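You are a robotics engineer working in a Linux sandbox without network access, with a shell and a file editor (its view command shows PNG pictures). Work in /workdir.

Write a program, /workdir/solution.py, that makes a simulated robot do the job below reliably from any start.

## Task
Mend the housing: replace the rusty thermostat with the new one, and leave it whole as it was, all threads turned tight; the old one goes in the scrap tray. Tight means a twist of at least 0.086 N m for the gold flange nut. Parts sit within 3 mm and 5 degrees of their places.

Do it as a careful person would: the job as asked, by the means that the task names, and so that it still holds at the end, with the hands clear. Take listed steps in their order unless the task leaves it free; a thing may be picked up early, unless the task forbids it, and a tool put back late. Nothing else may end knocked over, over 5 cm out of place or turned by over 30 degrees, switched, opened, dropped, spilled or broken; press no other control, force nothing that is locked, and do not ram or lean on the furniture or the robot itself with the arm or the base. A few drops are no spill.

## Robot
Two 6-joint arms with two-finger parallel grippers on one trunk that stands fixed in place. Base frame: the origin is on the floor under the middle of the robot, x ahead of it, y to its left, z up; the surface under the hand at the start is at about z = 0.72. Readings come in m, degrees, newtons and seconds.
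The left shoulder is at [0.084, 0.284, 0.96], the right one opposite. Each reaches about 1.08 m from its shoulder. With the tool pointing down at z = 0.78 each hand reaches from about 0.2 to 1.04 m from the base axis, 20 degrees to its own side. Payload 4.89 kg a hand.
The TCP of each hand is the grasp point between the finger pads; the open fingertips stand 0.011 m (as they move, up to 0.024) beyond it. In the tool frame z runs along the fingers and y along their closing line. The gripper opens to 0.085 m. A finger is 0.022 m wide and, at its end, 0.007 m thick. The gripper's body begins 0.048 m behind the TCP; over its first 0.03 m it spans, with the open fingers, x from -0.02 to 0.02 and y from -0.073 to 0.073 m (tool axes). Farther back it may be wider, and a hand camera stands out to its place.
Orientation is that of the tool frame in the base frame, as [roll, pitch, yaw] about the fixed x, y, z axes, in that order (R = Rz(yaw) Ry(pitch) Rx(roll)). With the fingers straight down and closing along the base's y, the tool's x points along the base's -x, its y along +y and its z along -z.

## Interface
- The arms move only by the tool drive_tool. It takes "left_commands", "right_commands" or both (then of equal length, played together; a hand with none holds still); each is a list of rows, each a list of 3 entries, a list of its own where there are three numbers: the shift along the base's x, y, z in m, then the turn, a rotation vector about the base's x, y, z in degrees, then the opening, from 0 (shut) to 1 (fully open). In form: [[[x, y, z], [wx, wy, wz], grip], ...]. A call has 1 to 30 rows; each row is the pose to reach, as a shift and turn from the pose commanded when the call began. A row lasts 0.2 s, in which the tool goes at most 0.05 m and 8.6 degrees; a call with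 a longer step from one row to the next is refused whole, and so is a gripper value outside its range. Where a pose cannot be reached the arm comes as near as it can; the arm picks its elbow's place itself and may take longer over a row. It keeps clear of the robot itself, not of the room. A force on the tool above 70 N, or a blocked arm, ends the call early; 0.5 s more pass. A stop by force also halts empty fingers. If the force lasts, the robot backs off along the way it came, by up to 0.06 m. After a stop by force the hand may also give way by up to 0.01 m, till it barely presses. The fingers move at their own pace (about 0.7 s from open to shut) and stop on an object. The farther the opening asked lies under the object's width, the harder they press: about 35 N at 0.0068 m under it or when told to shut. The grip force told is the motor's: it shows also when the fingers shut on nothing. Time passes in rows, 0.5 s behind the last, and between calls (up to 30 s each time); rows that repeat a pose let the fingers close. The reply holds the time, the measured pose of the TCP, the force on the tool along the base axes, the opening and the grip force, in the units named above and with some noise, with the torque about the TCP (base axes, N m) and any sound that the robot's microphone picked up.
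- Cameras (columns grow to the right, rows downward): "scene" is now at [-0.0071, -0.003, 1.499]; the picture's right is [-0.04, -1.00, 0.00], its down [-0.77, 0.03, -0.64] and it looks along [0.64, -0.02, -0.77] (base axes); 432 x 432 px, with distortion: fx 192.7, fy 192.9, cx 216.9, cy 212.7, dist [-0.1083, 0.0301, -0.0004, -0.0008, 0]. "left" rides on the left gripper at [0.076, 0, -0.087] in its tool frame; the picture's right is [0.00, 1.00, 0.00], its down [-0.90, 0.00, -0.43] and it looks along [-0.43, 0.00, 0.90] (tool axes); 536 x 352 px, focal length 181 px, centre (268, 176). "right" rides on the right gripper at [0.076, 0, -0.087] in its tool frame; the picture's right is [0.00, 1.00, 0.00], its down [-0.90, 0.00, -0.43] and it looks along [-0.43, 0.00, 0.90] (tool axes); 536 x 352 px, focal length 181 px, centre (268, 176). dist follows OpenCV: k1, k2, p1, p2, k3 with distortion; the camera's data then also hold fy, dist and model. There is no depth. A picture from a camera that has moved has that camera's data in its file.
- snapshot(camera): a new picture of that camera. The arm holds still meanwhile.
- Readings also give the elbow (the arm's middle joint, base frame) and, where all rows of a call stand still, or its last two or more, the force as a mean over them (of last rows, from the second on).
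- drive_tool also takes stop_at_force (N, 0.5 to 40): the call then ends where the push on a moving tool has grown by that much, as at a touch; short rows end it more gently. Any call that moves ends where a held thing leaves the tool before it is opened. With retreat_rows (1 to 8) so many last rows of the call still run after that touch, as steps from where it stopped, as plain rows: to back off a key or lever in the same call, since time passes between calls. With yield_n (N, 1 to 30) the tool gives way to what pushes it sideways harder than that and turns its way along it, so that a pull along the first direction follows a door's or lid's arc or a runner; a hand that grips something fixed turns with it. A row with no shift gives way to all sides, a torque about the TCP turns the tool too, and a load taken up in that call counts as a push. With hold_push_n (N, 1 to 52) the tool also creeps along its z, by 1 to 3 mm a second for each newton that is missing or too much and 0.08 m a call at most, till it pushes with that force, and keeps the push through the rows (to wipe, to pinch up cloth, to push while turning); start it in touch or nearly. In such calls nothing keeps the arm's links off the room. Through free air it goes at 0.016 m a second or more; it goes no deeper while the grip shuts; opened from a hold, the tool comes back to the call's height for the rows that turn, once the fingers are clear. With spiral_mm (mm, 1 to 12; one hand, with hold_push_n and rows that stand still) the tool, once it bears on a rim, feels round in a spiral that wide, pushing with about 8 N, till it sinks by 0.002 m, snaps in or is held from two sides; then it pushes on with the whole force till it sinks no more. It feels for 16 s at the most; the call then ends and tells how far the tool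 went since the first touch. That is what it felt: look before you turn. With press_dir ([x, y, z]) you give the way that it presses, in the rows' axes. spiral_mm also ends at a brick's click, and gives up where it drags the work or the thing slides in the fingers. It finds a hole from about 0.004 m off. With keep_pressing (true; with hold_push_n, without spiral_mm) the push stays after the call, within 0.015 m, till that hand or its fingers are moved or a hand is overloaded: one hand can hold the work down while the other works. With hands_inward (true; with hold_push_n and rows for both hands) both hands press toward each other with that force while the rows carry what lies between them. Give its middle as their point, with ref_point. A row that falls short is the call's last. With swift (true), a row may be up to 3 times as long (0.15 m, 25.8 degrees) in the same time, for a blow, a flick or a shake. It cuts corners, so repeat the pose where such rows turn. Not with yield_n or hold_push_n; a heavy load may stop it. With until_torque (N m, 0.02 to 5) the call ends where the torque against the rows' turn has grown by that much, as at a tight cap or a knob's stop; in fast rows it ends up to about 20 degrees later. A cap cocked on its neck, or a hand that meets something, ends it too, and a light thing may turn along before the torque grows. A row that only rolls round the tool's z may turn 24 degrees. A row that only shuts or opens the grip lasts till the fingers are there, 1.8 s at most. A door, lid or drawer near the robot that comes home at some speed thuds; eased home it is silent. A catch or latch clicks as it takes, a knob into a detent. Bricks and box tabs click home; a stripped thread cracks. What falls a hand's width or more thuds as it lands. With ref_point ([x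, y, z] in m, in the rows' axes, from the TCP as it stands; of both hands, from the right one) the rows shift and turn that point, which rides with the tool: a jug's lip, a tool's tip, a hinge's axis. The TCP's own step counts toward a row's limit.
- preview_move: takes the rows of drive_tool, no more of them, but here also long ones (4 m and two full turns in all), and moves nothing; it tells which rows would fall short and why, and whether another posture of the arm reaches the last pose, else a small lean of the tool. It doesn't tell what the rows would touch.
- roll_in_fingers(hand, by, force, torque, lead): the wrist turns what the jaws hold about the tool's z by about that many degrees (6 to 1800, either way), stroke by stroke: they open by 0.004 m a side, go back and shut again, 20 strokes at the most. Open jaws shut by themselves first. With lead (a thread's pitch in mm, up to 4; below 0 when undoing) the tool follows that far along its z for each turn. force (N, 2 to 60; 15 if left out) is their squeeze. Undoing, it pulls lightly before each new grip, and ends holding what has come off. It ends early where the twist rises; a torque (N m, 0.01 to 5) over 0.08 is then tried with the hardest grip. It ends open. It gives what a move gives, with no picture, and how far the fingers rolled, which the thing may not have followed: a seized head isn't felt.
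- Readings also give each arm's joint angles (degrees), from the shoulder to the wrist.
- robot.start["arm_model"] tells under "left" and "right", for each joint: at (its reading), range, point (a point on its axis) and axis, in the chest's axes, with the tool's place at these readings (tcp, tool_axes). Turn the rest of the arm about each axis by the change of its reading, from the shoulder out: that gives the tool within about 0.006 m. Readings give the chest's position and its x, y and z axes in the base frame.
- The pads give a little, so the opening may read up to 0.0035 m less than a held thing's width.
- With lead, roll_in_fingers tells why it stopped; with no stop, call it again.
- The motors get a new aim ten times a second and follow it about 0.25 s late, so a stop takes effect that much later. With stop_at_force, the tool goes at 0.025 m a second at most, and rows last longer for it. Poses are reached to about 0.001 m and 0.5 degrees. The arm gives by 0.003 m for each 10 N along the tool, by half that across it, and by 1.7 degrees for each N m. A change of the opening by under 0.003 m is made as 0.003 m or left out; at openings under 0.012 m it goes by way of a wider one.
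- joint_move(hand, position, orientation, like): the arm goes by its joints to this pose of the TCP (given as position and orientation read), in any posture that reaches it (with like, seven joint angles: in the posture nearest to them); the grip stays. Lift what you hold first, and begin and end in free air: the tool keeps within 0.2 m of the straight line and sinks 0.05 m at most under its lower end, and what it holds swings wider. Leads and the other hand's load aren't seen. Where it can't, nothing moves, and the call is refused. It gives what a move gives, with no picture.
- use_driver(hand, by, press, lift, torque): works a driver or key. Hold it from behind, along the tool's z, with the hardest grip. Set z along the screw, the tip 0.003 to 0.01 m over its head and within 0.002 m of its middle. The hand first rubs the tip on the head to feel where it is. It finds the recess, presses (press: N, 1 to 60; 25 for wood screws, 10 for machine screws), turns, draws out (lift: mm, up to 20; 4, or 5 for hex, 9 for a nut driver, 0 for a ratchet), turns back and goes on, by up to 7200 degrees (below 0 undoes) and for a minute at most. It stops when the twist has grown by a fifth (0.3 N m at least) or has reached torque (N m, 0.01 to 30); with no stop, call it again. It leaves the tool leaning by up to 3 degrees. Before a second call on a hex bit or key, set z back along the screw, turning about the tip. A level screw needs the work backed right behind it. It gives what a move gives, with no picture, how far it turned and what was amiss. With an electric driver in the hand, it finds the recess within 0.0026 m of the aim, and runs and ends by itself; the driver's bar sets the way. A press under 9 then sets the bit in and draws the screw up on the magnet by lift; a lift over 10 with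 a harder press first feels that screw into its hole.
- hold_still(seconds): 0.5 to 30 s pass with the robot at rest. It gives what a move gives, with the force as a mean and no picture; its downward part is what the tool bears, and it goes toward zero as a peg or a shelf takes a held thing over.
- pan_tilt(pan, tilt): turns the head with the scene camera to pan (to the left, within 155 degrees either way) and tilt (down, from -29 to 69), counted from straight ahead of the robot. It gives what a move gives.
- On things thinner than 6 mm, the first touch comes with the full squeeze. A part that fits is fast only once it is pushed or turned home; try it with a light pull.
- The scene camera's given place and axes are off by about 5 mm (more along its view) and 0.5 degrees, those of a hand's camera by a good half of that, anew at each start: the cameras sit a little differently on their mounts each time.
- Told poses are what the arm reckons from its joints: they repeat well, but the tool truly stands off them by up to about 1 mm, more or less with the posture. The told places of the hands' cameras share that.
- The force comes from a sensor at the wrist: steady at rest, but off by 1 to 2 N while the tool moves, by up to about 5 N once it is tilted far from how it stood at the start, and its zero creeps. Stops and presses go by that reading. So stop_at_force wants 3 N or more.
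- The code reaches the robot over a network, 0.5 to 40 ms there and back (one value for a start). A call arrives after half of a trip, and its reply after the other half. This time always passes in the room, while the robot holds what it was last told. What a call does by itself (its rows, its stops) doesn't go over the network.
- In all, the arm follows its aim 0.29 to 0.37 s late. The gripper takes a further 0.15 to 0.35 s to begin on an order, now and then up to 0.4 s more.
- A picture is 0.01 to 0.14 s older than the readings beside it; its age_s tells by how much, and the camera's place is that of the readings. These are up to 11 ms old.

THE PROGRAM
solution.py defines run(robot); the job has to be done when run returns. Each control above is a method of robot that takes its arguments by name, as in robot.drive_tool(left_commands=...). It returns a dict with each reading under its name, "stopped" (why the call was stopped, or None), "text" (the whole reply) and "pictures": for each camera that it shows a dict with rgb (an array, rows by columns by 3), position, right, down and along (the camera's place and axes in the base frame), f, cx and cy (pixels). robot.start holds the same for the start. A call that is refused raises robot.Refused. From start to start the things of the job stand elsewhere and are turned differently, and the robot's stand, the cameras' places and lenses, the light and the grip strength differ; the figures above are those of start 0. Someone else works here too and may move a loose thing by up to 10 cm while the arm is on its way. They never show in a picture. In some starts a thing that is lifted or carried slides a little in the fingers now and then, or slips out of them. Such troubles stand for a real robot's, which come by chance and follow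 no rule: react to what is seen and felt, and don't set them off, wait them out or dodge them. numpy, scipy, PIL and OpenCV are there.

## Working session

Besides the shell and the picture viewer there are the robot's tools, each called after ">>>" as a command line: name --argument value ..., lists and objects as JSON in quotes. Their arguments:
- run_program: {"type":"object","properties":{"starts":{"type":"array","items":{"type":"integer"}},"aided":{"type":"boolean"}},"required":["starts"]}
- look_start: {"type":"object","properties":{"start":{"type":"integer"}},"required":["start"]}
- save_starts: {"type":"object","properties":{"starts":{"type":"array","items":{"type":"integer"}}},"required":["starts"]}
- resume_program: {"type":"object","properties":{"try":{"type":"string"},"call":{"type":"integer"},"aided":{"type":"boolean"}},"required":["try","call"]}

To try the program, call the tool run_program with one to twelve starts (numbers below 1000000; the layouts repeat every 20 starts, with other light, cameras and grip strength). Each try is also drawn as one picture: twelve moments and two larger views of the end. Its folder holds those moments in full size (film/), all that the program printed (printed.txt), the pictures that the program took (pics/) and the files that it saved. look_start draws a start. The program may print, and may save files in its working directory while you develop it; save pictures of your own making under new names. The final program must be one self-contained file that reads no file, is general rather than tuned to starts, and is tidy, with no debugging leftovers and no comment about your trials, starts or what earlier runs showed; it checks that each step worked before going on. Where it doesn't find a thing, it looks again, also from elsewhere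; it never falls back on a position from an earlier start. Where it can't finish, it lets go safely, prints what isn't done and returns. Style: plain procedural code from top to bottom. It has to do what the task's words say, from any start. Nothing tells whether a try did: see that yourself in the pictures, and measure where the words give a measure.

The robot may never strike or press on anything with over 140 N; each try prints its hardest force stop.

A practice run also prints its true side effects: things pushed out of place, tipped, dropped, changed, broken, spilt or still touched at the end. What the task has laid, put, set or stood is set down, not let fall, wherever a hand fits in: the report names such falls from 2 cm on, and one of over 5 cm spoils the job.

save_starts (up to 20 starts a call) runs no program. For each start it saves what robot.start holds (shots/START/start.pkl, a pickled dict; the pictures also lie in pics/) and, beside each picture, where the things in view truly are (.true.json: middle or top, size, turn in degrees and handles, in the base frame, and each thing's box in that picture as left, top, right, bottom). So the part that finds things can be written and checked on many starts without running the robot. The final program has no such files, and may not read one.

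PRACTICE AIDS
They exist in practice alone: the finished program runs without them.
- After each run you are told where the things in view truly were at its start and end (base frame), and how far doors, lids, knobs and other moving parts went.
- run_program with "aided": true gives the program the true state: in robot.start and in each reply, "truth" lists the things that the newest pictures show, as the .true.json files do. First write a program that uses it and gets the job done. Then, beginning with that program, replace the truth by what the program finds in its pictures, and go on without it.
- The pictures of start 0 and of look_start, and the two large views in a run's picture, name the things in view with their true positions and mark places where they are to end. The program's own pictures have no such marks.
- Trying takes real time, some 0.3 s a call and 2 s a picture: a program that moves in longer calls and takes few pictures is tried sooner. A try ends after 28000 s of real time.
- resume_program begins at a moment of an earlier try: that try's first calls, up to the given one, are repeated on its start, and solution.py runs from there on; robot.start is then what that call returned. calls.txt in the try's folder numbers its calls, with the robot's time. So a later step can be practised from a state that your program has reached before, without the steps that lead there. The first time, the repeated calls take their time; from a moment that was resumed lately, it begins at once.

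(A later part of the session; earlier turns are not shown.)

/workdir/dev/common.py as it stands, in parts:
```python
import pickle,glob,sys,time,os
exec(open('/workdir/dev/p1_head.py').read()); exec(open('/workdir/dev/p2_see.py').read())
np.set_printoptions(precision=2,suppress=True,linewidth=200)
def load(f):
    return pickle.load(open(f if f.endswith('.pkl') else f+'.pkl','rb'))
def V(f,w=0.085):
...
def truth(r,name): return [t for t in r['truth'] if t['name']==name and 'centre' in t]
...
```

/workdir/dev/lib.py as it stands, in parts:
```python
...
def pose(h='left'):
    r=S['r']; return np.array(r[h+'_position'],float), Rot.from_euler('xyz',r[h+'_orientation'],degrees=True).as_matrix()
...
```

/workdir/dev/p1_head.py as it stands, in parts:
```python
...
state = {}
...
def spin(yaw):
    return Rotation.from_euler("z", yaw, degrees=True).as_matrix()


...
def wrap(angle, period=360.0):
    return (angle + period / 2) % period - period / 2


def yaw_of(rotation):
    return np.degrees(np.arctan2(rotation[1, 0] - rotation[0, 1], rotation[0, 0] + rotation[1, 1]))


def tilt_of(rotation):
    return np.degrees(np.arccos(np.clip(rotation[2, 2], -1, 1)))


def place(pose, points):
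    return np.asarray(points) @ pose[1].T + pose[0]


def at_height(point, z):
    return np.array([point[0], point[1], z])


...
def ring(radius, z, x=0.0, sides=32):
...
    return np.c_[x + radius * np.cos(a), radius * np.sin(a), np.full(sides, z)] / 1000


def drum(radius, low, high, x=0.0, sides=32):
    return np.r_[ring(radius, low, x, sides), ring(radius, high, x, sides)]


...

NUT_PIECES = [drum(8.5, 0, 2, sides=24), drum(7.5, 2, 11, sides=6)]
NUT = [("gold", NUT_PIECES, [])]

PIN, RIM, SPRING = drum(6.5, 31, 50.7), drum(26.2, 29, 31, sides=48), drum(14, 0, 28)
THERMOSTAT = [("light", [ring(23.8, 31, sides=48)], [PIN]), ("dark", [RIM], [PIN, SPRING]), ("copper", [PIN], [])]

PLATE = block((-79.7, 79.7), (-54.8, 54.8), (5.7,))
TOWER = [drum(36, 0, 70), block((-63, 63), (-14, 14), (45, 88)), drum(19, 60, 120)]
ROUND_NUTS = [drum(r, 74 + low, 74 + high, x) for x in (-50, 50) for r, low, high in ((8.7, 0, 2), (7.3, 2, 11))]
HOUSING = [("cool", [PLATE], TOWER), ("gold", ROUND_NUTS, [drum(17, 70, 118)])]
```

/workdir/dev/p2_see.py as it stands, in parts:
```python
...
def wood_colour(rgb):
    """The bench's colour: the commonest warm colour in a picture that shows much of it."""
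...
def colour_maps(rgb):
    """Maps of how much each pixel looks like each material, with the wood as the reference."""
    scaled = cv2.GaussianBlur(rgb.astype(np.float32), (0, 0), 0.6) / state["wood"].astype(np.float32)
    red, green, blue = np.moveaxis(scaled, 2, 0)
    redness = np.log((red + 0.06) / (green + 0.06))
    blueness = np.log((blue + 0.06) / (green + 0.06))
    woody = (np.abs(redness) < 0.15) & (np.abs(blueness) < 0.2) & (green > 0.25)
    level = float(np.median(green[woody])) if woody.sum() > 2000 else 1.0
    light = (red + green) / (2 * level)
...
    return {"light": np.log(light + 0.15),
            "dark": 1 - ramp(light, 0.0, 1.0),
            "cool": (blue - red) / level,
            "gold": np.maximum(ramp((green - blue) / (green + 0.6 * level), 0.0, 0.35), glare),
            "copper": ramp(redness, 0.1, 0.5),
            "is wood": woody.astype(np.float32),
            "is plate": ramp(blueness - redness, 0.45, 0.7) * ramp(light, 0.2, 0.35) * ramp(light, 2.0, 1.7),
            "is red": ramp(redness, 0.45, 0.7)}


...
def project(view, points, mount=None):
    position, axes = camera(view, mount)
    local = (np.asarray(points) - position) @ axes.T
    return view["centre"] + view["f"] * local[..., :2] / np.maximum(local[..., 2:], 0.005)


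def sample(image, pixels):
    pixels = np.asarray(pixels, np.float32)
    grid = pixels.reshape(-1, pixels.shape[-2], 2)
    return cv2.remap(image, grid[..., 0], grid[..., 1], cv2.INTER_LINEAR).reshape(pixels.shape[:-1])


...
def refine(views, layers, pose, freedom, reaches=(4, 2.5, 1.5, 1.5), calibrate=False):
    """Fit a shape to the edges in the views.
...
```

View /workdir/pics/a.png

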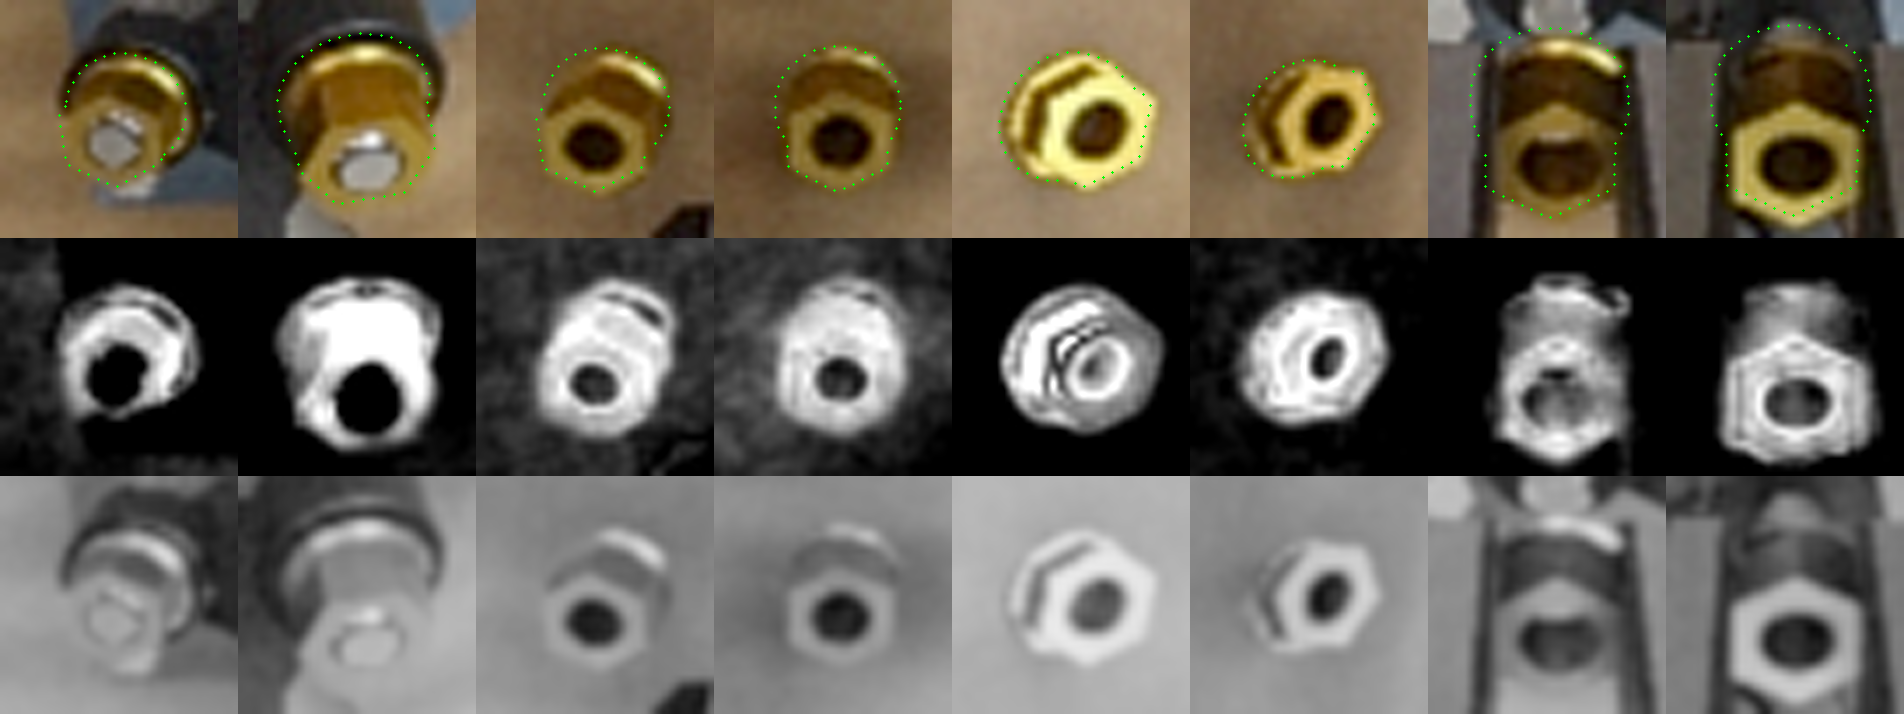

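```bash
cd /workdir; python3 - <<'E'
s=open('/workdir/dev/p2_see.py').read()
s=s.replace('''    return {"light": np.log(light + 0.15),
''','''    return {"light": np.log(light + 0.15),
            "shade": -np.log(light + 0.15),
''')
s+='''

def covered(view, pieces, pose, pixels, margin=1.0):
    """Which pixels fall on the picture of these convex pieces."""
    mask = np.zeros(view["clear"].shape, np.uint8)
    for piece in pieces:
        hull = cv2.convexHull(np.clip(project(view, place(pose, piece)), -2000, 2000).astype(np.float32))
        hull = np.round(hull * 16).astype(np.int32)
        cv2.fillConvexPoly(mask, hull, 1, shift=4)
        if margin:
            cv2.polylines(mask, [hull], True, 1, int(2 * margin), shift=4)
    return mask if pixels is None else sample(mask.astype(np.float32), pixels)


def with_struts(views, pose):
    """A thermostat's pose turned so that its x runs along one of the three struts."""
    yaws = np.arange(0, 360, 2.0)
    radii = np.linspace(9, 18, 10)
    ridge = np.c_[radii, np.zeros(10), np.interp(radii, [6.5, 20], [STRUT_TOP, 31])] / 1000
    points = np.array([ridge @ spin(yaw).T for yaw in yaws])
    score = np.zeros(len(yaws))
    for view in views:
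        pixels = project(view, place(pose, points))
        light = sample(view["light"], pixels)
        clear = sample(view["clear"] * (1 - covered(view, [PIN], pose, None)), pixels)
        before, after = light - np.roll(light, 8, 0), light - np.roll(light, -8, 0)
        clear = clear * np.roll(clear, 8, 0) * np.roll(clear, -8, 0)
        score += np.sqrt(np.abs((clear * (before + after)).mean(1)) + 0.01) * np.sqrt(
            (clear * np.minimum(np.abs(before), np.abs(after))).mean(1))
    score = score.reshape(3, -1).sum(0)
    score = sum(np.roll(score, k) for k in range(-3, 4)) + sum(np.roll(score, k) for k in range(-1, 2))
    return pose[0], pose[1] @ spin(yaws[np.argmax(score)])
'''
open('/workdir/dev/p2_see.py','w').write(s)
s=open('/workdir/dev/p1_head.py').read()
s=s.replace('NUT = [("gold", NUT_PIECES, [])]','NUT = [("gold", NUT_PIECES, []), ("shade", [ring(3.7, 11, sides=24)], [])]').replace('drum(8.5, 0, 2, sides=24)','drum(8.5, 0.5, 2, sides=24)').replace("PIN, RIM, SPRING =","STRUT_TOP = 42\nPIN, RIM, SPRING =").replace('((8.7, 0, 2), (7.3, 2, 11))','((9, 0, 2), (7.4, 2, 11))').replace('(-79.7, 79.7), (-54.8, 54.8)','(-79.6, 79.6), (-54.7, 54.7)')
open('/workdir/dev/p1_head.py','w').write(s)
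E
cat > dev/t4.py <<'E'
from common import *
D=[]
for s in range(1,13):
    d=f'runs/006_start{s}/'
    state.update(mount=np.zeros(6),bench=0.72,wood=wood_colour(load(d+'ov0')[0]['rgb']))
    ov=[V(d+'ov1')]; hv=[V(d+f'h{i}') for i in range(3)]; tv=[V(d+'t0'),V(d+'t1')]
    Ht=np.array(truth(ov[0]['r'],'coolant outlet')[0]['centre']); T=truth(tv[0]['r'],'new thermostat')[0]
    H,_=refine(ov+hv,HOUSING,(at_height(Ht,.72),spin(45)),[10,10,0,0,0,5],(7,5,3,2,1.5,1.5),True)
    P,sup=refine(tv,THERMOSTAT,(at_height(T['centre'],.72),np.eye(3)),[5,5,0,0,0,0])
    P1,sup1=refine(tv[1:],THERMOSTAT,P,[5,5,5,5,5,0])
    out=[]
    for top in(38,41,44,47):
        STRUT_TOP=top; out.append([round(wrap(yaw_of(with_struts(x,P)[1])-T['yaw'],120)) for x in(tv,tv[:1],tv[1:])])
    print(s,'%.2f'%sup,(P1[0]-P[0])*1000,'%.1f'%tilt_of(P1[1]),out)
E
python3 dev/t4.py
```

```text
1 0.90 [ 0.35 -0.36 -0.43] 0.5 [[-2, -2, 0], [-2, -2, 0], [-2, -2, 0], [-2, -2, 0]]
2 0.62 [ 1.17 -0.45 -0.7 ] 2.4 [[1, 1, -1], [1, 1, -1], [1, 1, -1], [1, 1, -1]]
3 0.95 [-0.38 -0.41 -1.38] 0.7 [[0, 0, 2], [0, 0, 2], [0, 0, 2], [0, 0, 2]]
4 0.88 [-0.17  0.47  0.48] 0.8 [[1, -5, 3], [1, -5, 3], [1, -5, 3], [1, -5, 3]]
5 0.94 [-0.59  0.06 -0.1 ] 1.1 [[-1, -3, 1], [-1, -3, 1], [-1, -3, 1], [-1, -3, 1]]
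6 0.88 [-0.01 -0.3  -0.5 ] 0.3 [[-3, -13, -3], [-3, -13, -3], [-3, -13, -3], [-3, -13, -3]]
7 0.74 [ 0.48 -0.04 -0.89] 1.0 [[1, 1, 1], [1, 1, 1], [1, 1, 1], [1, 1, 1]]
8 0.75 [ 0.45 -0.18 -0.49] 0.6 [[1, 1, 1], [1, 1, 1], [1, 1, 1], [1, 1, 1]]
9 0.86 [ 0.31 -0.57 -0.82] 0.5 [[0, 0, 0], [0, 0, 0], [0, 0, 0], [0, 0, 0]]
10 0.93 [-0.48 -0.55 -1.04] 0.5 [[-1, -3, -1], [-1, -3, -1], [-1, -3, -1], [-1, -3, -1]]
11 0.92 [ 0.5  -0.71 -0.73] 1.2 [[0, -2, 0], [0, -2, 0], [0, -2, 0], [0, -2, 0]]
12 0.95 [ 0.9  -0.56 -0.8 ] 1.1 [[-2, -4, 0], [-2, -4, 0], [-2, -4, 0], [-2, -4, 0]]
```

```bash
cd /workdir; ls; ls dev; cat dev/p1_head.py; cat dev/p2_see.py
```

```text
dev
pics
runs
shots
solution.py
start0
summ.py
common.py
e1.py
e2.py
e3.py
e4.py
e5.py
e6.py
lib.py
m1.py
m2.py
mont.py
p1_head.py
p2_see.py
t1.py
t2.py
t3.py
t4.py
vis0.py
"""Replace the rusty thermostat in the housing with the new one.

The left hand does the work and its camera finds everything. Lengths are in metres and
angles in degrees; the shapes of the parts are given in millimetres. A pose is a pair of a
position and a rotation matrix, and a part's origin is the middle of its underside.
"""
import cv2
import numpy as np
from scipy.optimize import least_squares
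from scipy.spatial.transform import Rotation

UP = np.array([0.0, 0.0, 1.0])
BENCH_HEIGHT = 0.72
FULL_OPENING = 0.085
CAMERA_IN_TOOL = np.array([0.076, 0.0, -0.087])
CAMERA_SLANT = 25.5

STUD_OFFSET = 0.050
FLANGE_HEIGHT = 0.060
NUT_SEAT_HEIGHT = 0.074
THERMOSTAT_SEAT_HEIGHT = 0.028
PITCH = 0.00125

state = {}


class Unfinished(Exception):
    """A step could not be done."""


# ---------------------------------------------------------------- geometry and shapes

def spin(yaw):
    return Rotation.from_euler("z", yaw, degrees=True).as_matrix()


def turn(vector):
    return Rotation.from_rotvec(vector, degrees=True).as_matrix()


def heading(yaw):
    return spin(yaw)[:, 0]


def wrap(angle, period=360.0):
    return (angle + period / 2) % period - period / 2


def yaw_of(rotation):
    return np.degrees(np.arctan2(rotation[1, 0] - rotation[0, 1], rotation[0, 0] + rotation[1, 1]))


def tilt_of(rotation):
    return np.degrees(np.arccos(np.clip(rotation[2, 2], -1, 1)))


def place(pose, points):
    return np.asarray(points) @ pose[1].T + pose[0]


def at_height(point, z):
    return np.array([point[0], point[1], z])


def gap(a, b):
    return float(np.hypot(a[0] - b[0], a[1] - b[1]))


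def ring(radius, z, x=0.0, sides=32):
    a = (np.arange(sides) + 0.5) * 2 * np.pi / sides
    return np.c_[x + radius * np.cos(a), radius * np.sin(a), np.full(sides, z)] / 1000


def drum(radius, low, high, x=0.0, sides=32):
    return np.r_[ring(radius, low, x, sides), ring(radius, high, x, sides)]


def block(xs, ys, zs):
    return np.array([[x, y, z] for x in xs for y in ys for z in zs]) / 1000


# A layer is a colour that stands out, the convex pieces that have it, and those that hide it.
OUTLET_PIECES = [drum(33.7, 0, 7), np.r_[drum(29, 0, 7), drum(4.5, 0, 7, -50), drum(4.5, 0, 7, 50)],
                 drum(10.8, 0, 14, -50), drum(10.8, 0, 14, 50), drum(15, 7, 54),
                 np.r_[drum(16.6, 54, 56), ring(15.7, 58)]]
OUTLET = [("dark", OUTLET_PIECES, [])]

NUT_PIECES = [drum(8.5, 0.5, 2, sides=24), drum(7.5, 2, 11, sides=6)]
NUT = [("gold", NUT_PIECES, []), ("shade", [ring(3.7, 11, sides=24)], [])]

STRUT_TOP = 42
PIN, RIM, SPRING = drum(6.5, 31, 50.7), drum(26.2, 29, 31, sides=48), drum(14, 0, 28)
THERMOSTAT = [("light", [ring(23.8, 31, sides=48)], [PIN]), ("dark", [RIM], [PIN, SPRING]), ("copper", [PIN], [])]

PLATE = block((-79.6, 79.6), (-54.7, 54.7), (5.7,))
TOWER = [drum(36, 0, 70), block((-63, 63), (-14, 14), (45, 88)), drum(19, 60, 120)]
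ROUND_NUTS = [drum(r, 74 + low, 74 + high, x) for x in (-50, 50) for r, low, high in ((9, 0, 2), (7.4, 2, 11))]
HOUSING = [("cool", [PLATE], TOWER), ("gold", ROUND_NUTS, [drum(17, 70, 118)])]


# ---------------------------------------------------------------- pictures

def wood_colour(rgb):
    """The bench's colour: the commonest warm colour in a picture that shows much of it."""
    pixels = cv2.blur(rgb.astype(np.float32), (3, 3))[:230:2, ::2].reshape(-1, 3) + 1
    pixels = pixels[(pixels[:, 1] > 35) & (pixels[:, 0] < 250)]
    tone = np.log(pixels[:, :2] / pixels[:, 1:])
    grey = np.percentile(tone.sum(1), 5)
    warm = (tone.sum(1) > max(grey + 0.3, 0.35)) & (tone[:, 0] > 0) & (tone[:, 0] < 0.85) & (tone[:, 1] > 0.1)
    if warm.sum() < 500:
        return None
    middle = np.median(tone[warm], axis=0)
    for _ in range(5):
        near = warm & (np.abs(tone - middle).max(1) < 0.1)
        if near.any():
            middle = np.median(tone[near], axis=0)
            warm = near | warm
    return np.median(pixels[near if near.any() else warm], axis=0)


def ramp(value, low, high):
    return np.clip((value - low) / (high - low), 0, 1).astype(np.float32)


def colour_maps(rgb):
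    """Maps of how much each pixel looks like each material, with the wood as the reference."""
    scaled = cv2.GaussianBlur(rgb.astype(np.float32), (0, 0), 0.6) / state["wood"].astype(np.float32)
    red, green, blue = np.moveaxis(scaled, 2, 0)
    redness = np.log((red + 0.06) / (green + 0.06))
    blueness = np.log((blue + 0.06) / (green + 0.06))
    woody = (np.abs(redness) < 0.15) & (np.abs(blueness) < 0.2) & (green > 0.25)
    level = float(np.median(green[woody])) if woody.sum() > 2000 else 1.0
    light = (red + green) / (2 * level)
    glare = ramp(rgb[..., :2].min(2).astype(float), 235, 250) * ramp(-blueness, -0.35, -0.2)
    return {"light": np.log(light + 0.15),
            "shade": -np.log(light + 0.15),
            "dark": 1 - ramp(light, 0.0, 1.0),
            "cool": (blue - red) / level,
            "gold": np.maximum(ramp((green - blue) / (green + 0.6 * level), 0.0, 0.35), glare),
            "copper": ramp(redness, 0.1, 0.5),
            "is wood": woody.astype(np.float32),
            "is plate": ramp(blueness - redness, 0.45, 0.7) * ramp(light, 0.2, 0.35) * ramp(light, 2.0, 1.7),
            "is red": ramp(redness, 0.45, 0.7)}


def finger_mask(shape, opening):
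    """Where the gripper itself shows in its camera's picture."""
    inner = 1420 * opening / 2
    top = np.interp(opening, [0, 0.03, 0.05, 0.085], [193, 193, 195, 203])
    side = np.array([[0, 296], [inner * 1.1 - 2, 296], [inner - 3, top + 20], [inner - 3, top], [inner + 24, top],
                     [inner + 42, top + 33], [inner + 85, top + 40], [270, top + 125], [270, 360], [0, 360]])
    mask = np.zeros(shape, np.uint8)
    for sign in (1, -1):
        cv2.fillPoly(mask, [np.round(side * [sign, 1] + [shape[1] / 2, 0]).astype(np.int32)], 1)
    return mask


def make_view(picture, opening):
    view = colour_maps(picture["rgb"])
    view.update(position=np.array(picture["position"], float), f=picture["f"],
                axes=np.array([picture["right"], picture["down"], picture["along"]], float),
                centre=np.array([picture["cx"], picture["cy"]]) - 0.5,
                clear=1 - finger_mask(picture["rgb"].shape[:2], opening).astype(np.float32))
    return view


def camera(view, mount=None):
    """The camera's place and axes, corrected for how it sits on its mount."""
    mount = state["mount"] if mount is None else mount
    return view["position"] + mount[:3] @ view["axes"] / 1000, turn(mount[3:]) @ view["axes"]


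def project(view, points, mount=None):
    position, axes = camera(view, mount)
    local = (np.asarray(points) - position) @ axes.T
    return view["centre"] + view["f"] * local[..., :2] / np.maximum(local[..., 2:], 0.005)


def sample(image, pixels):
    pixels = np.asarray(pixels, np.float32)
    grid = pixels.reshape(-1, pixels.shape[-2], 2)
    return cv2.remap(image, grid[..., 0], grid[..., 1], cv2.INTER_LINEAR).reshape(pixels.shape[:-1])


def plan_grid(centre, half, cell, z):
    steps = np.arange(-round(half / cell), round(half / cell) + 1) * cell
    x, y = np.meshgrid(centre[0] + steps, centre[1] + steps)
    return np.dstack([x, y, np.full_like(x, z)])


def plan(views, name, grid):
    """A colour map as seen from above on a level plane, averaged over the views that show it."""
    total, seen = np.zeros((2,) + grid.shape[:2], np.float32)
    for view in views:
        pixels = project(view, grid)
        clear = sample(view["clear"], pixels)
        total += clear * sample(view[name], pixels)
        seen += clear
    return total / np.maximum(seen, 1e-3)


def average(image, kernel):
    kernel = kernel.astype(np.float32)
    return cv2.filter2D(image, -1, kernel / kernel.sum(), borderType=cv2.BORDER_CONSTANT)


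def kernel_axes(half, cell, yaw=0.0):
    local = plan_grid((0, 0), half, cell, 0) @ spin(yaw)
    return local[..., 0], local[..., 1]


def peak(score, grid):
    index = np.unravel_index(np.argmax(score), score.shape)
    return float(score[index]), grid[index].copy()


# ---------------------------------------------------------------- fitting shapes to edges

def outline(view, pieces, hiding, pose):
    """Points on the visible outline of convex pieces, with outward normals in the picture."""
    every = pieces + hiding
    flat = [project(view, place(pose, piece)).astype(np.float32) for piece in every]
    hulls = [cv2.convexHull(pixels, returnPoints=False)[:, 0] for pixels in flat]
    sides = []
    for pixels, hull in zip(flat, hulls):
        along = np.roll(pixels[hull], -1, 0) - pixels[hull]
        length = np.linalg.norm(along, axis=1) + 1e-6
        sides.append((pixels[hull], np.c_[along[:, 1], -along[:, 0]] / length[:, None], length))
    points, normals = [], []
    for i, piece in enumerate(pieces):
        _, normal, length = sides[i]
        ends = np.cumsum(length)
        stations = np.arange(0.75, min(ends[-1], 3000), 1.5)
        side = np.searchsorted(ends, stations)
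        share = ((ends[side] - stations) / length[side])[:, None]
        point = piece[hulls[i][side]] * share + piece[np.roll(hulls[i], -1)[side]] * (1 - share)
        pixels = project(view, place(pose, point))
        keep = np.ones(len(point), bool)
        for j, (corner, outward, _) in enumerate(sides):
            if j != i:
                outside = (pixels @ outward.T - (corner * outward).sum(1)).max(1)
                keep &= outside > (0.1 if j < len(pieces) else 1.5)
        points.append(point[keep])
        normals.append(normal[side][keep])
    return np.concatenate(points), np.concatenate(normals)


def find_edges(view, layer, pose, reach):
    """For the outline of a layer: the edge next to each point in the picture, and its weight."""
    colour, pieces, hiding = layer
    points, normals = outline(view, pieces, hiding, pose)
    if len(points):
        pixels = project(view, place(pose, points))
        keep = sample(view["clear"], pixels) > 0.99
        points, normals, pixels = points[keep], normals[keep], pixels[keep]
    if not len(points):
        return None
    steps = np.arange(-reach - 1, reach + 1.01, 0.25)
    profile = sample(view[colour], pixels[:, None] + steps[None, :, None] * normals[:, None])
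    fall = profile[:, :-6] - profile[:, 6:]
    best = np.argmax(fall[:, 1:-1], axis=1) + 1
    before, top, after = (fall[np.arange(len(best)), best + k] for k in (-1, 0, 1))
    crest = (top >= before) & (top >= after)
    offset = steps[3:-3][best] + 0.25 * np.clip((after - before) / (2 * (2 * top - before - after) + 1e-6), -1, 1)
    return points, normals, pixels + offset[:, None] * normals, crest * ramp(top, 0.04, 0.2)


def nudged(pose, change):
    return pose[0] + change[:3] / 1000, turn(change[3:6]) @ pose[1]


def refine(views, layers, pose, freedom, reaches=(4, 2.5, 1.5, 1.5), calibrate=False):
    """Fit a shape to the edges in the views.

    freedom tells how far the pose may be off along x, y, z (mm) and about them (degrees).
    Returns the pose and the share of the outline that then lies on an edge.
    """
    spread = np.r_[freedom, [3, 3, 3, 0.3, 0.3, 0.3] if calibrate else []]
    free = spread > 0
    values, support = np.zeros(len(spread)), 0.0
    for reach in reaches:
        edges = [(view, find_edges(view, layer, nudged(pose, values), reach)) for view in views for layer in layers]
        edges = [(view, found) for view, found in edges if found is not None]
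        if not edges:
            return pose, 0.0
        weight = np.concatenate([found[3] for _, found in edges])

        def misses(unknown):
            values[free] = unknown
            moved, mount = nudged(pose, values), values[6:] if calibrate else None
            return np.concatenate([((project(view, place(moved, points), mount) - edge) * normals).sum(1)
                                   for view, (points, normals, edge, _) in edges])

        def residuals(unknown):
            scale = reach / 4
            miss = misses(unknown)
            return np.r_[np.sqrt(weight * np.log1p((miss / scale) ** 2)) * np.sign(miss) * scale,
                         unknown / spread[free]]

        solution = least_squares(residuals, values[free], x_scale=spread[free], max_nfev=12).x
        support = float(np.mean((np.abs(misses(solution)) < 0.8) * weight))
        if calibrate:
            state["mount"] = values[6:].copy()
    return nudged(pose, values), support


# ---------------------------------------------------------------- finding things

def spot_housing(views, around):
    """The blue base plate: a rectangle of its size with bare wood all round."""
    cell = 0.003
    grid = plan_grid(around, 0.5, cell, state["bench"] + 0.004)
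    plate, wood = plan(views, "is plate", grid), plan(views, "is wood", grid)
    best = (0.0, None)
    for yaw in range(0, 180, 4):
        x, y = kernel_axes(0.12, cell, yaw)
        outside = np.maximum(np.abs(x) - 0.080, np.abs(y) - 0.055)
        inner, outer = (outside < -0.001) & (outside > -0.016), (outside > 0.001) & (outside < 0.014)
        score, position = peak(average(plate, inner) * average(wood, outer), grid)
        if score > best[0]:
            best = (score, (at_height(position, state["bench"]), spin(yaw)))
    return best


def spot_tray(views, around):
    """The red square of the scrap tray."""
    cell = 0.003
    grid = plan_grid(around, 0.5, cell, state["bench"] + 0.022)
    red = plan(views, "is red", grid)
    best = (0.0, None)
    for yaw in range(0, 90, 5):
        x, y = kernel_axes(0.12, cell, yaw)
        outside = np.maximum(np.abs(x), np.abs(y)) - 0.060
        score, position = peak(average(red, outside < 0) - average(red, (outside > 0.004) & (outside < 0.02)), grid)
        if score > best[0]:
            best = (score, (at_height(position, state["bench"]), spin(yaw)))
    return best


def covered(view, pieces, pose, pixels, margin=1.0):
    """Which pixels fall on the picture of these convex pieces."""
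    mask = np.zeros(view["clear"].shape, np.uint8)
    for piece in pieces:
        hull = cv2.convexHull(np.clip(project(view, place(pose, piece)), -2000, 2000).astype(np.float32))
        hull = np.round(hull * 16).astype(np.int32)
        cv2.fillConvexPoly(mask, hull, 1, shift=4)
        if margin:
            cv2.polylines(mask, [hull], True, 1, int(2 * margin), shift=4)
    return mask if pixels is None else sample(mask.astype(np.float32), pixels)


def with_struts(views, pose):
    """A thermostat's pose turned so that its x runs along one of the three struts."""
    yaws = np.arange(0, 360, 2.0)
    radii = np.linspace(9, 18, 10)
    ridge = np.c_[radii, np.zeros(10), np.interp(radii, [6.5, 20], [STRUT_TOP, 31])] / 1000
    points = np.array([ridge @ spin(yaw).T for yaw in yaws])
    score = np.zeros(len(yaws))
    for view in views:
        pixels = project(view, place(pose, points))
        light = sample(view["light"], pixels)
        clear = sample(view["clear"] * (1 - covered(view, [PIN], pose, None)), pixels)
        before, after = light - np.roll(light, 8, 0), light - np.roll(light, -8, 0)
        clear = clear * np.roll(clear, 8, 0) * np.roll(clear, -8, 0)
        score += np.sqrt(np.abs((clear * (before + after)).mean(1)) + 0.01) * np.sqrt(
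            (clear * np.minimum(np.abs(before), np.abs(after))).mean(1))
    score = score.reshape(3, -1).sum(0)
    score = sum(np.roll(score, k) for k in range(-3, 4)) + sum(np.roll(score, k) for k in range(-1, 2))
    return pose[0], pose[1] @ spin(yaws[np.argmax(score)])
```

```bash
cd /workdir; cat dev/common.py; cat dev/lib.py; cat dev/t4.py; cat dev/mont.py; ls runs; nproc
```

```text
import pickle,glob,sys,time,os
exec(open('/workdir/dev/p1_head.py').read()); exec(open('/workdir/dev/p2_see.py').read())
np.set_printoptions(precision=2,suppress=True,linewidth=200)
def load(f):
    return pickle.load(open(f if f.endswith('.pkl') else f+'.pkl','rb'))
def V(f,w=0.085):
    p,r=load(f); v=make_view(p,r.get('left_grip_width',w)); v['rgb']=p['rgb']; v['r']=r; return v
def truth(r,name): return [t for t in r['truth'] if t['name']==name and 'centre' in t]
def overlay(v,layers,pose,half=60,sc=4,centre=None,gamma=0.7):
    c=np.round(project(v,pose[0] if centre is None else centre)).astype(int)
    pad=cv2.copyMakeBorder(v['rgb'],400,400,400,400,cv2.BORDER_CONSTANT); c=np.clip(c,-200,700)
    im=pad[400+c[1]-half:400+c[1]+half,400+c[0]-half:400+c[0]+half]
    im=cv2.resize((255*(im/255.)**gamma).astype(np.uint8),None,fx=sc,fy=sc,interpolation=cv2.INTER_CUBIC)
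    for L,col in zip(layers,[(0,255,0),(255,0,255),(0,255,255),(255,0,0)]):
        e=find_edges(v,L,pose,1.5)
        if e is None: continue
        for q in project(v,place(pose,e[0])):
            q=(q-(c-half)+0.5)*sc-0.5
            cv2.circle(im,(int(round(q[0])),int(round(q[1]))),0 if sc<4 else 1,col,-1)
    return im
def tile(ims,cols,out='pics/a.png'):
    h=max(i.shape[0] for i in ims); w=max(i.shape[1] for i in ims)
    M=np.zeros((h*((len(ims)+cols-1)//cols),w*cols,3),np.uint8)
    for k,i in enumerate(ims): M[k//cols*h:k//cols*h+i.shape[0],k%cols*w:k%cols*w+i.shape[1]]=i
    cv2.imwrite(out,M[:,:,::-1])
import numpy as np, cv2, pickle
from scipy.spatial.transform import Rotation as Rot
S={}
def down(yaw): return Rot.from_euler('z',yaw,degrees=True).as_matrix()@np.diag([-1.,1,-1])
def pose(h='left'):
    r=S['r']; return np.array(r[h+'_position'],float), Rot.from_euler('xyz',r[h+'_orientation'],degrees=True).as_matrix()
def note(r):
    S['r']=r; return r
def init(robot):
    S['robot']=robot; note(robot.start)
    for h in('left','right'):
        S[h]=pose(h); S[h+'w']=0.0 if S['r'][h+'_grip_force']>10 else min(0.085,S['r'][h+'_grip_width'])
def show(tag='',h='left'):
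    r=S['r']; p,R=pose(h)
    print(tag,'t',r['time'],'p',r[h+'_position'],'e',np.round((p-S[h][0])*1000,1).tolist(),'o',r[h+'_orientation'],'F',r[h+'_contact_force'],'T',r[h+'_ft_torque'],'w',r[h+'_grip_width'],'g',r[h+'_grip_force'],('STOP '+r['stopped'][:60]) if r['stopped'] else '',[l for l in r['text'].split('\n') if 'sound' in l or 'heard' in l] or '')
def drive(rows,h='left',**kw):
    for k in range(0,len(rows),30):
        part=rows[k:k+30]; p0,R0=S[h]
        c=[[(np.array(p)-p0).tolist(),Rot.from_matrix(R@R0.T).as_rotvec(degrees=True).tolist(),float(np.clip(w/0.085,0,1))] for p,R,w in part]
        r=note(S['robot'].drive_tool(**{h+'_commands':c},**kw))
        S[h+'w']=part[-1][2]
        if r['stopped'] or 'hold_push_n' in kw or 'yield_n' in kw:
            S[h]=pose(h); break
        S[h]=(np.array(part[-1][0],float),part[-1][1])
    return r
def path(p=None,R=None,w=None,h='left',step=0.04,turn=8,frm=None):
    p0,R0=S[h] if frm is None else frm[:2]
    p=p0 if p is None else np.array(p,float); R=R0 if R is None else R
    if w is None: w=S[h+'w'] if frm is None else frm[2]
    y0=yaw_of(R0); y1=yaw_of(R)
    A=down(y0).T@R0; B=down(y1).T@R
    tl=Rot.from_matrix(A.T@B).as_rotvec(degrees=True)
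    n=max(1,int(np.ceil(max(np.linalg.norm(p-p0)/step,(abs(y1-y0)+np.linalg.norm(tl))/turn)-1e-9)))
    return [(p0+(p-p0)*i/n,down(y0+(y1-y0)*i/n)@A@Rot.from_rotvec(tl*i/n,degrees=True).as_matrix(),w) for i in range(1,n+1)]
def yaw_of(R):
    a=np.degrees(np.arctan2(-R[0,1],R[1,1]))
    return (a+205)%360-205
def move(p=None,R=None,w=None,h='left',step=0.04,turn=8,hold=0,**kw):
    rows=path(p,R,w,h,step,turn)
    return drive(rows+[rows[-1]]*hold,h,**kw)
def snap(name=None,c='left'):
    r=S['robot'].snapshot(camera=c); p=r['pictures'][c]; S['truth']=r.get('truth',[])
    if name:
        pickle.dump((p,{k:v for k,v in r.items() if k!='pictures'}),open(name+'.pkl','wb')); cv2.imwrite(name+'.png',p['rgb'][:,:,::-1])
    return p
CAM=np.array([0.076,0,-0.087]); AL=np.array([-0.4303,0,0.9027])
def cam_pose(target,dist,yaw,pitch):
    R=Rot.from_euler('z',yaw,degrees=True).as_matrix()@Rot.from_euler('y',-(pitch-25.5),degrees=True).as_matrix()@np.diag([-1.,1,-1])
    c=np.array(target)-dist*(R@AL)
    return c-R@CAM,R
def tr(keys=('nut','therm','outlet')):
    for t in S['truth']:
        if 'centre' in t and any(k in t['name'] for k in keys): print('    T',t['name'],t['centre'],t['size'],t['yaw'],t['tilt'],t['foot_top_z'])
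def txt():
    print('   >>',[l for l in S['r']['text'].split('\n') if not l.startswith(('left_','right_','chest','head','time'))])
from common import *
D=[]
for s in range(1,13):
    d=f'runs/006_start{s}/'
    state.update(mount=np.zeros(6),bench=0.72,wood=wood_colour(load(d+'ov0')[0]['rgb']))
    ov=[V(d+'ov1')]; hv=[V(d+f'h{i}') for i in range(3)]; tv=[V(d+'t0'),V(d+'t1')]
    Ht=np.array(truth(ov[0]['r'],'coolant outlet')[0]['centre']); T=truth(tv[0]['r'],'new thermostat')[0]
    H,_=refine(ov+hv,HOUSING,(at_height(Ht,.72),spin(45)),[10,10,0,0,0,5],(7,5,3,2,1.5,1.5),True)
    P,sup=refine(tv,THERMOSTAT,(at_height(T['centre'],.72),np.eye(3)),[5,5,0,0,0,0])
    P1,sup1=refine(tv[1:],THERMOSTAT,P,[5,5,5,5,5,0])
    out=[]
    for top in(38,41,44,47):
        STRUT_TOP=top; out.append([round(wrap(yaw_of(with_struts(x,P)[1])-T['yaw'],120)) for x in(tv,tv[:1],tv[1:])])
    print(s,'%.2f'%sup,(P1[0]-P[0])*1000,'%.1f'%tilt_of(P1[1]),out)
import sys,cv2,numpy as np
# mont.py out cols scale [x0 y0 x1 y1] files...
out,cols,sc=sys.argv[1],int(sys.argv[2]),float(sys.argv[3]); a=sys.argv[4:]
box=None
if a[0].isdigit(): box=list(map(int,a[:4])); a=a[4:]
ims=[]
for f in a:
    im=cv2.imread(f)
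    if box: im=im[box[1]:box[3],box[0]:box[2]]
    im=cv2.resize(im,None,fx=sc,fy=sc,interpolation=cv2.INTER_CUBIC)
    cv2.putText(im,'/'.join(f.split('/')[-3:]).replace('runs/','').replace('pics/',''),(3,14),0,0.45,(0,255,255),1)
    ims.append(im)
h=max(i.shape[0] for i in ims); w=max(i.shape[1] for i in ims)
M=np.zeros((h*((len(ims)+cols-1)//cols),w*cols,3),np.uint8)
for k,i in enumerate(ims): M[k//cols*h:k//cols*h+i.shape[0],k%cols*w:k%cols*w+i.shape[1]]=i
cv2.imwrite(out,M)
002_start0
003_start0
004_start0
005_start0
006_start1
006_start10
006_start11
006_start12
006_start2
006_start3
006_start4
006_start5
006_start6
006_start7
006_start8
006_start9
007_start0
2
```

```bash
cd /workdir; ls runs/005_start0 runs/006_start1 runs/007_start0; cat dev/e4.py; python3 - <<'E'
import pickle
p,r=pickle.load(open('runs/006_start1/h0.pkl','rb'))
print({k:v for k,v in p.items() if k!='rgb'})
for t in r['truth']: print(t)
E
```

```text
runs/005_start0:
calls.txt
film
film.png
hous0.pkl
hous0.png
hous1.pkl
hous1.png
hous2.pkl
hous2.png
hous3.pkl
hous3.png
n1a.pkl
n1a.png
n1b.pkl
n1b.png
n1c.pkl
n1c.png
n2a.pkl
n2a.png
n2b.pkl
n2b.png
n2c.pkl
n2c.png
o0.pkl
o0.png
o1.pkl
o1.png
o2.pkl
o2.png
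o3.pkl
o3.png
o4.pkl
o4.png
pics
printed.txt
solution.py

runs/006_start1:
calls.txt
film
film.png
h0.pkl
h0.png
h1.pkl
h1.png
h2.pkl
h2.png
ov0.pkl
ov0.png
ov1.pkl
ov1.png
pics
printed.txt
solution.py
t0.pkl
t0.png
t1.pkl
t1.png

runs/007_start0:
calls.txt
film
film.png
pics
printed.txt
solution.py
def undo(N,tag):
    z=0.8212
    move([*N,0.87],down(-165),w=0.024); move([*N,z],step=0.02,hold=1); show('at')
    for k in range(13):
        move(w=0); show('grip')
        rows=path(R=down(75),turn=24)
        drive(rows); show('turned')
        z+=0.00125*240/360
        if k>=8:
            move([*N,z+0.0025],hold=1); show('pull')
            if S['r']['left_contact_force'][2]>-3: break
            move([*N,z])
        rows=path(w=0.022)
        rows+=path(R=down(-165),turn=24,frm=rows[-1])
        rows+=path([*N,z],frm=rows[-1])
        drive(rows)
    print('strokes',k+1)
    snap(tag+'a'); tr(['nut'])
    move([*N,0.85],step=0.01); move(R=down(-45),turn=24); snap(tag+'b'); tr(['nut'])
def put(P,z,tag,w):
    move([*P,S['left'][0][2]]); move([*P,z+0.004],step=0.03)
    move([*P,z-0.004],step=0.002,stop_at_force=3); show('put')
    move(w=w); move([*P,z+0.04],step=0.02); snap(tag); tr()
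def run(robot):
    init(robot)
    move([0.45,-0.45,1.1],h='right')
    H=np.array([0.739,0.077]); u=np.array([1,1])/2**.5
    move([*H,0.95],down(-45))
    undo(H-0.05*u,'n1'); put([0.62,0.09],0.7472,'n1c',0.03); move([0.62,0.09,0.87])
    undo(H+0.05*u,'n2'); move([0.74,0.15,0.85]); move([0.645,0.13,0.85]); put([0.645,0.13],0.7472,'n2c',0.03); move([0.645,0.13,0.89])
    move([*H,0.89],down(-45),w=0.05); snap('o0'); move([*H,0.835],step=0.02); move(w=0); show('outlet'); snap('o1')
    move([*H,0.84],step=0.002,hold=1); show('lift'); move([*H,0.89],step=0.01); show('lifted'); snap('o2'); tr()
    move([0.60,0.0,0.89]); snap('o3'); put([0.60,0.0],0.775,'o4',0.05)
    move([0.60,0.0,0.90],w=0.085)
    for i,(yaw,pitch,dist) in enumerate([(-45,25.5,0.18),(-45,0,0.18),(-45,50,0.17),(45,25.5,0.17)]):
        p,R=cam_pose([*H,0.79],dist,yaw,pitch)
        move(p,R); snap(f'hous{i}')
    tr()
{'position': array([0.8321, 0.1703, 0.9608]), 'right': array([ 0.7056, -0.7086,  0.0043]), 'down': array([-0.6416, -0.6363,  0.4282]), 'along': array([-0.3007, -0.305 , -0.9036]), 'f': 180.8, 'cx': 268.0, 'cy': 176.0, 'age_s': 0.025}
{'name': 'new thermostat', 'centre': [0.663, -0.011, 0.745], 'size': [0.052, 0.052, 0.051], 'yaw': 124.0, 'tilt': 0, 'foot_top_z': [0.72, 0.771]}
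{'name': 'coolant outlet', 'centre': [0.774, 0.112, 0.809], 'size': [0.122, 0.068, 0.058], 'yaw': -135.0, 'tilt': 0, 'foot_top_z': [0.78, 0.838]}
{'name': 'gold flange nut', 'centre': [0.81, 0.148, 0.799], 'size': [0.017, 0.017, 0.011], 'yaw': -135.0, 'tilt': 0, 'foot_top_z': [0.794, 0.805]}
{'name': 'gold flange nut', 'centre': [0.739, 0.077, 0.799], 'size': [0.017, 0.017, 0.011], 'yaw': -135.0, 'tilt': 0, 'foot_top_z': [0.794, 0.805]}
{'name': 'scrap tray', 'top': [0.544, -0.075, 0.724], 'size': [0.114, 0.114], 'yaw': 150.0}
{'name': 'dust boot', 'centre': [0.876, 0.221, 0.728], 'size': [0.044, 0.042, 0.016], 'yaw': 135.0, 'tilt': 0, 'foot_top_z': [0.72, 0.736]}
{'name': 'piston', 'centre': [0.798, 0.305, 0.733], 'size': [0.034, 0.034, 0.026], 'yaw': 135.0, 'tilt': 0, 'foot_top_z': [0.72, 0.746]}
{'name': 'grease tub', 'centre': [0.99, 0.173, 0.732], 'size': [0.036, 0.036, 0.024], 'yaw': -135.0, 'tilt': 0, 'foot_top_z': [0.72, 0.744]}
{'name': 'outer pad', 'centre': [0.938, 0.269, 0.728], 'size': [0.088, 0.042, 0.016], 'yaw': -43.0, 'tilt': 0, 'foot_top_z': [0.72, 0.736]}
{'name': 'leaflet', 'centre': [0.862, -0.156, 0.853], 'size': [0.42, 0.193, 0.265], 'yaw': -134.0, 'tilt': 0, 'foot_top_z': [0.72, 0.985]}
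{'name': 'inner pad', 'centre': [0.85, 0.358, 0.728], 'size': [0.088, 0.042, 0.016], 'yaw': -45.0, 'tilt': 0, 'foot_top_z': [0.72, 0.736]}
{'name': 'scrap tray', 'centre': [0.544, -0.075, 0.735], 'size': [0.12, 0.12, 0.03], 'yaw': 150.0, 'tilt': 0, 'foot_top_z': [0.72, 0.75]}
{'name': 'green box inner wall', 'centre': [0.978, 0.345, 0.721], 'handles': [[0.967, 0.333, 0.721]], 'moves': 'turns', 'axis': [-0.71, 0.71, 0.0], 'pivot': [0.995, 0.361, 0.721], 'now': -0.0, 'shut_open': [90.0, 0.0]}
{'name': 'green box wall top', 'centre': [0.997, 0.364, 0.721], 'moves': 'turns', 'axis': [-0.71, 0.71, 0.0], 'pivot': [1.0, 0.366, 0.721], 'now': -0.0, 'shut_open': [90.0, 0.0]}
{'name': 'green box front wall', 'centre': [1.016, 0.383, 0.721], 'moves': 'turns', 'axis': [-0.71, 0.71, 0.0], 'pivot': [1.034, 0.4, 0.721], 'now': -0.0, 'shut_open': [90.0, 0.0]}
{'name': 'green box right front ear', 'centre': [1.104, 0.293, 0.721], 'handles': [[1.085, 0.28, 0.721]], 'moves': 'turns', 'axis': [-0.71, 0.71, 0.0], 'pivot': [1.125, 0.313, 0.721], 'now': -0.0, 'shut_open': [90.0, 0.0]}
```

```bash
cd /workdir; python3 dev/mont.py pics/a.png 3 1 runs/005_start0/{n1a,n1b,n1c,n2a,n2b,n2c,o0,o1,o2,o3,o4,hous0}.png && echo ok
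```

```text
ok
```

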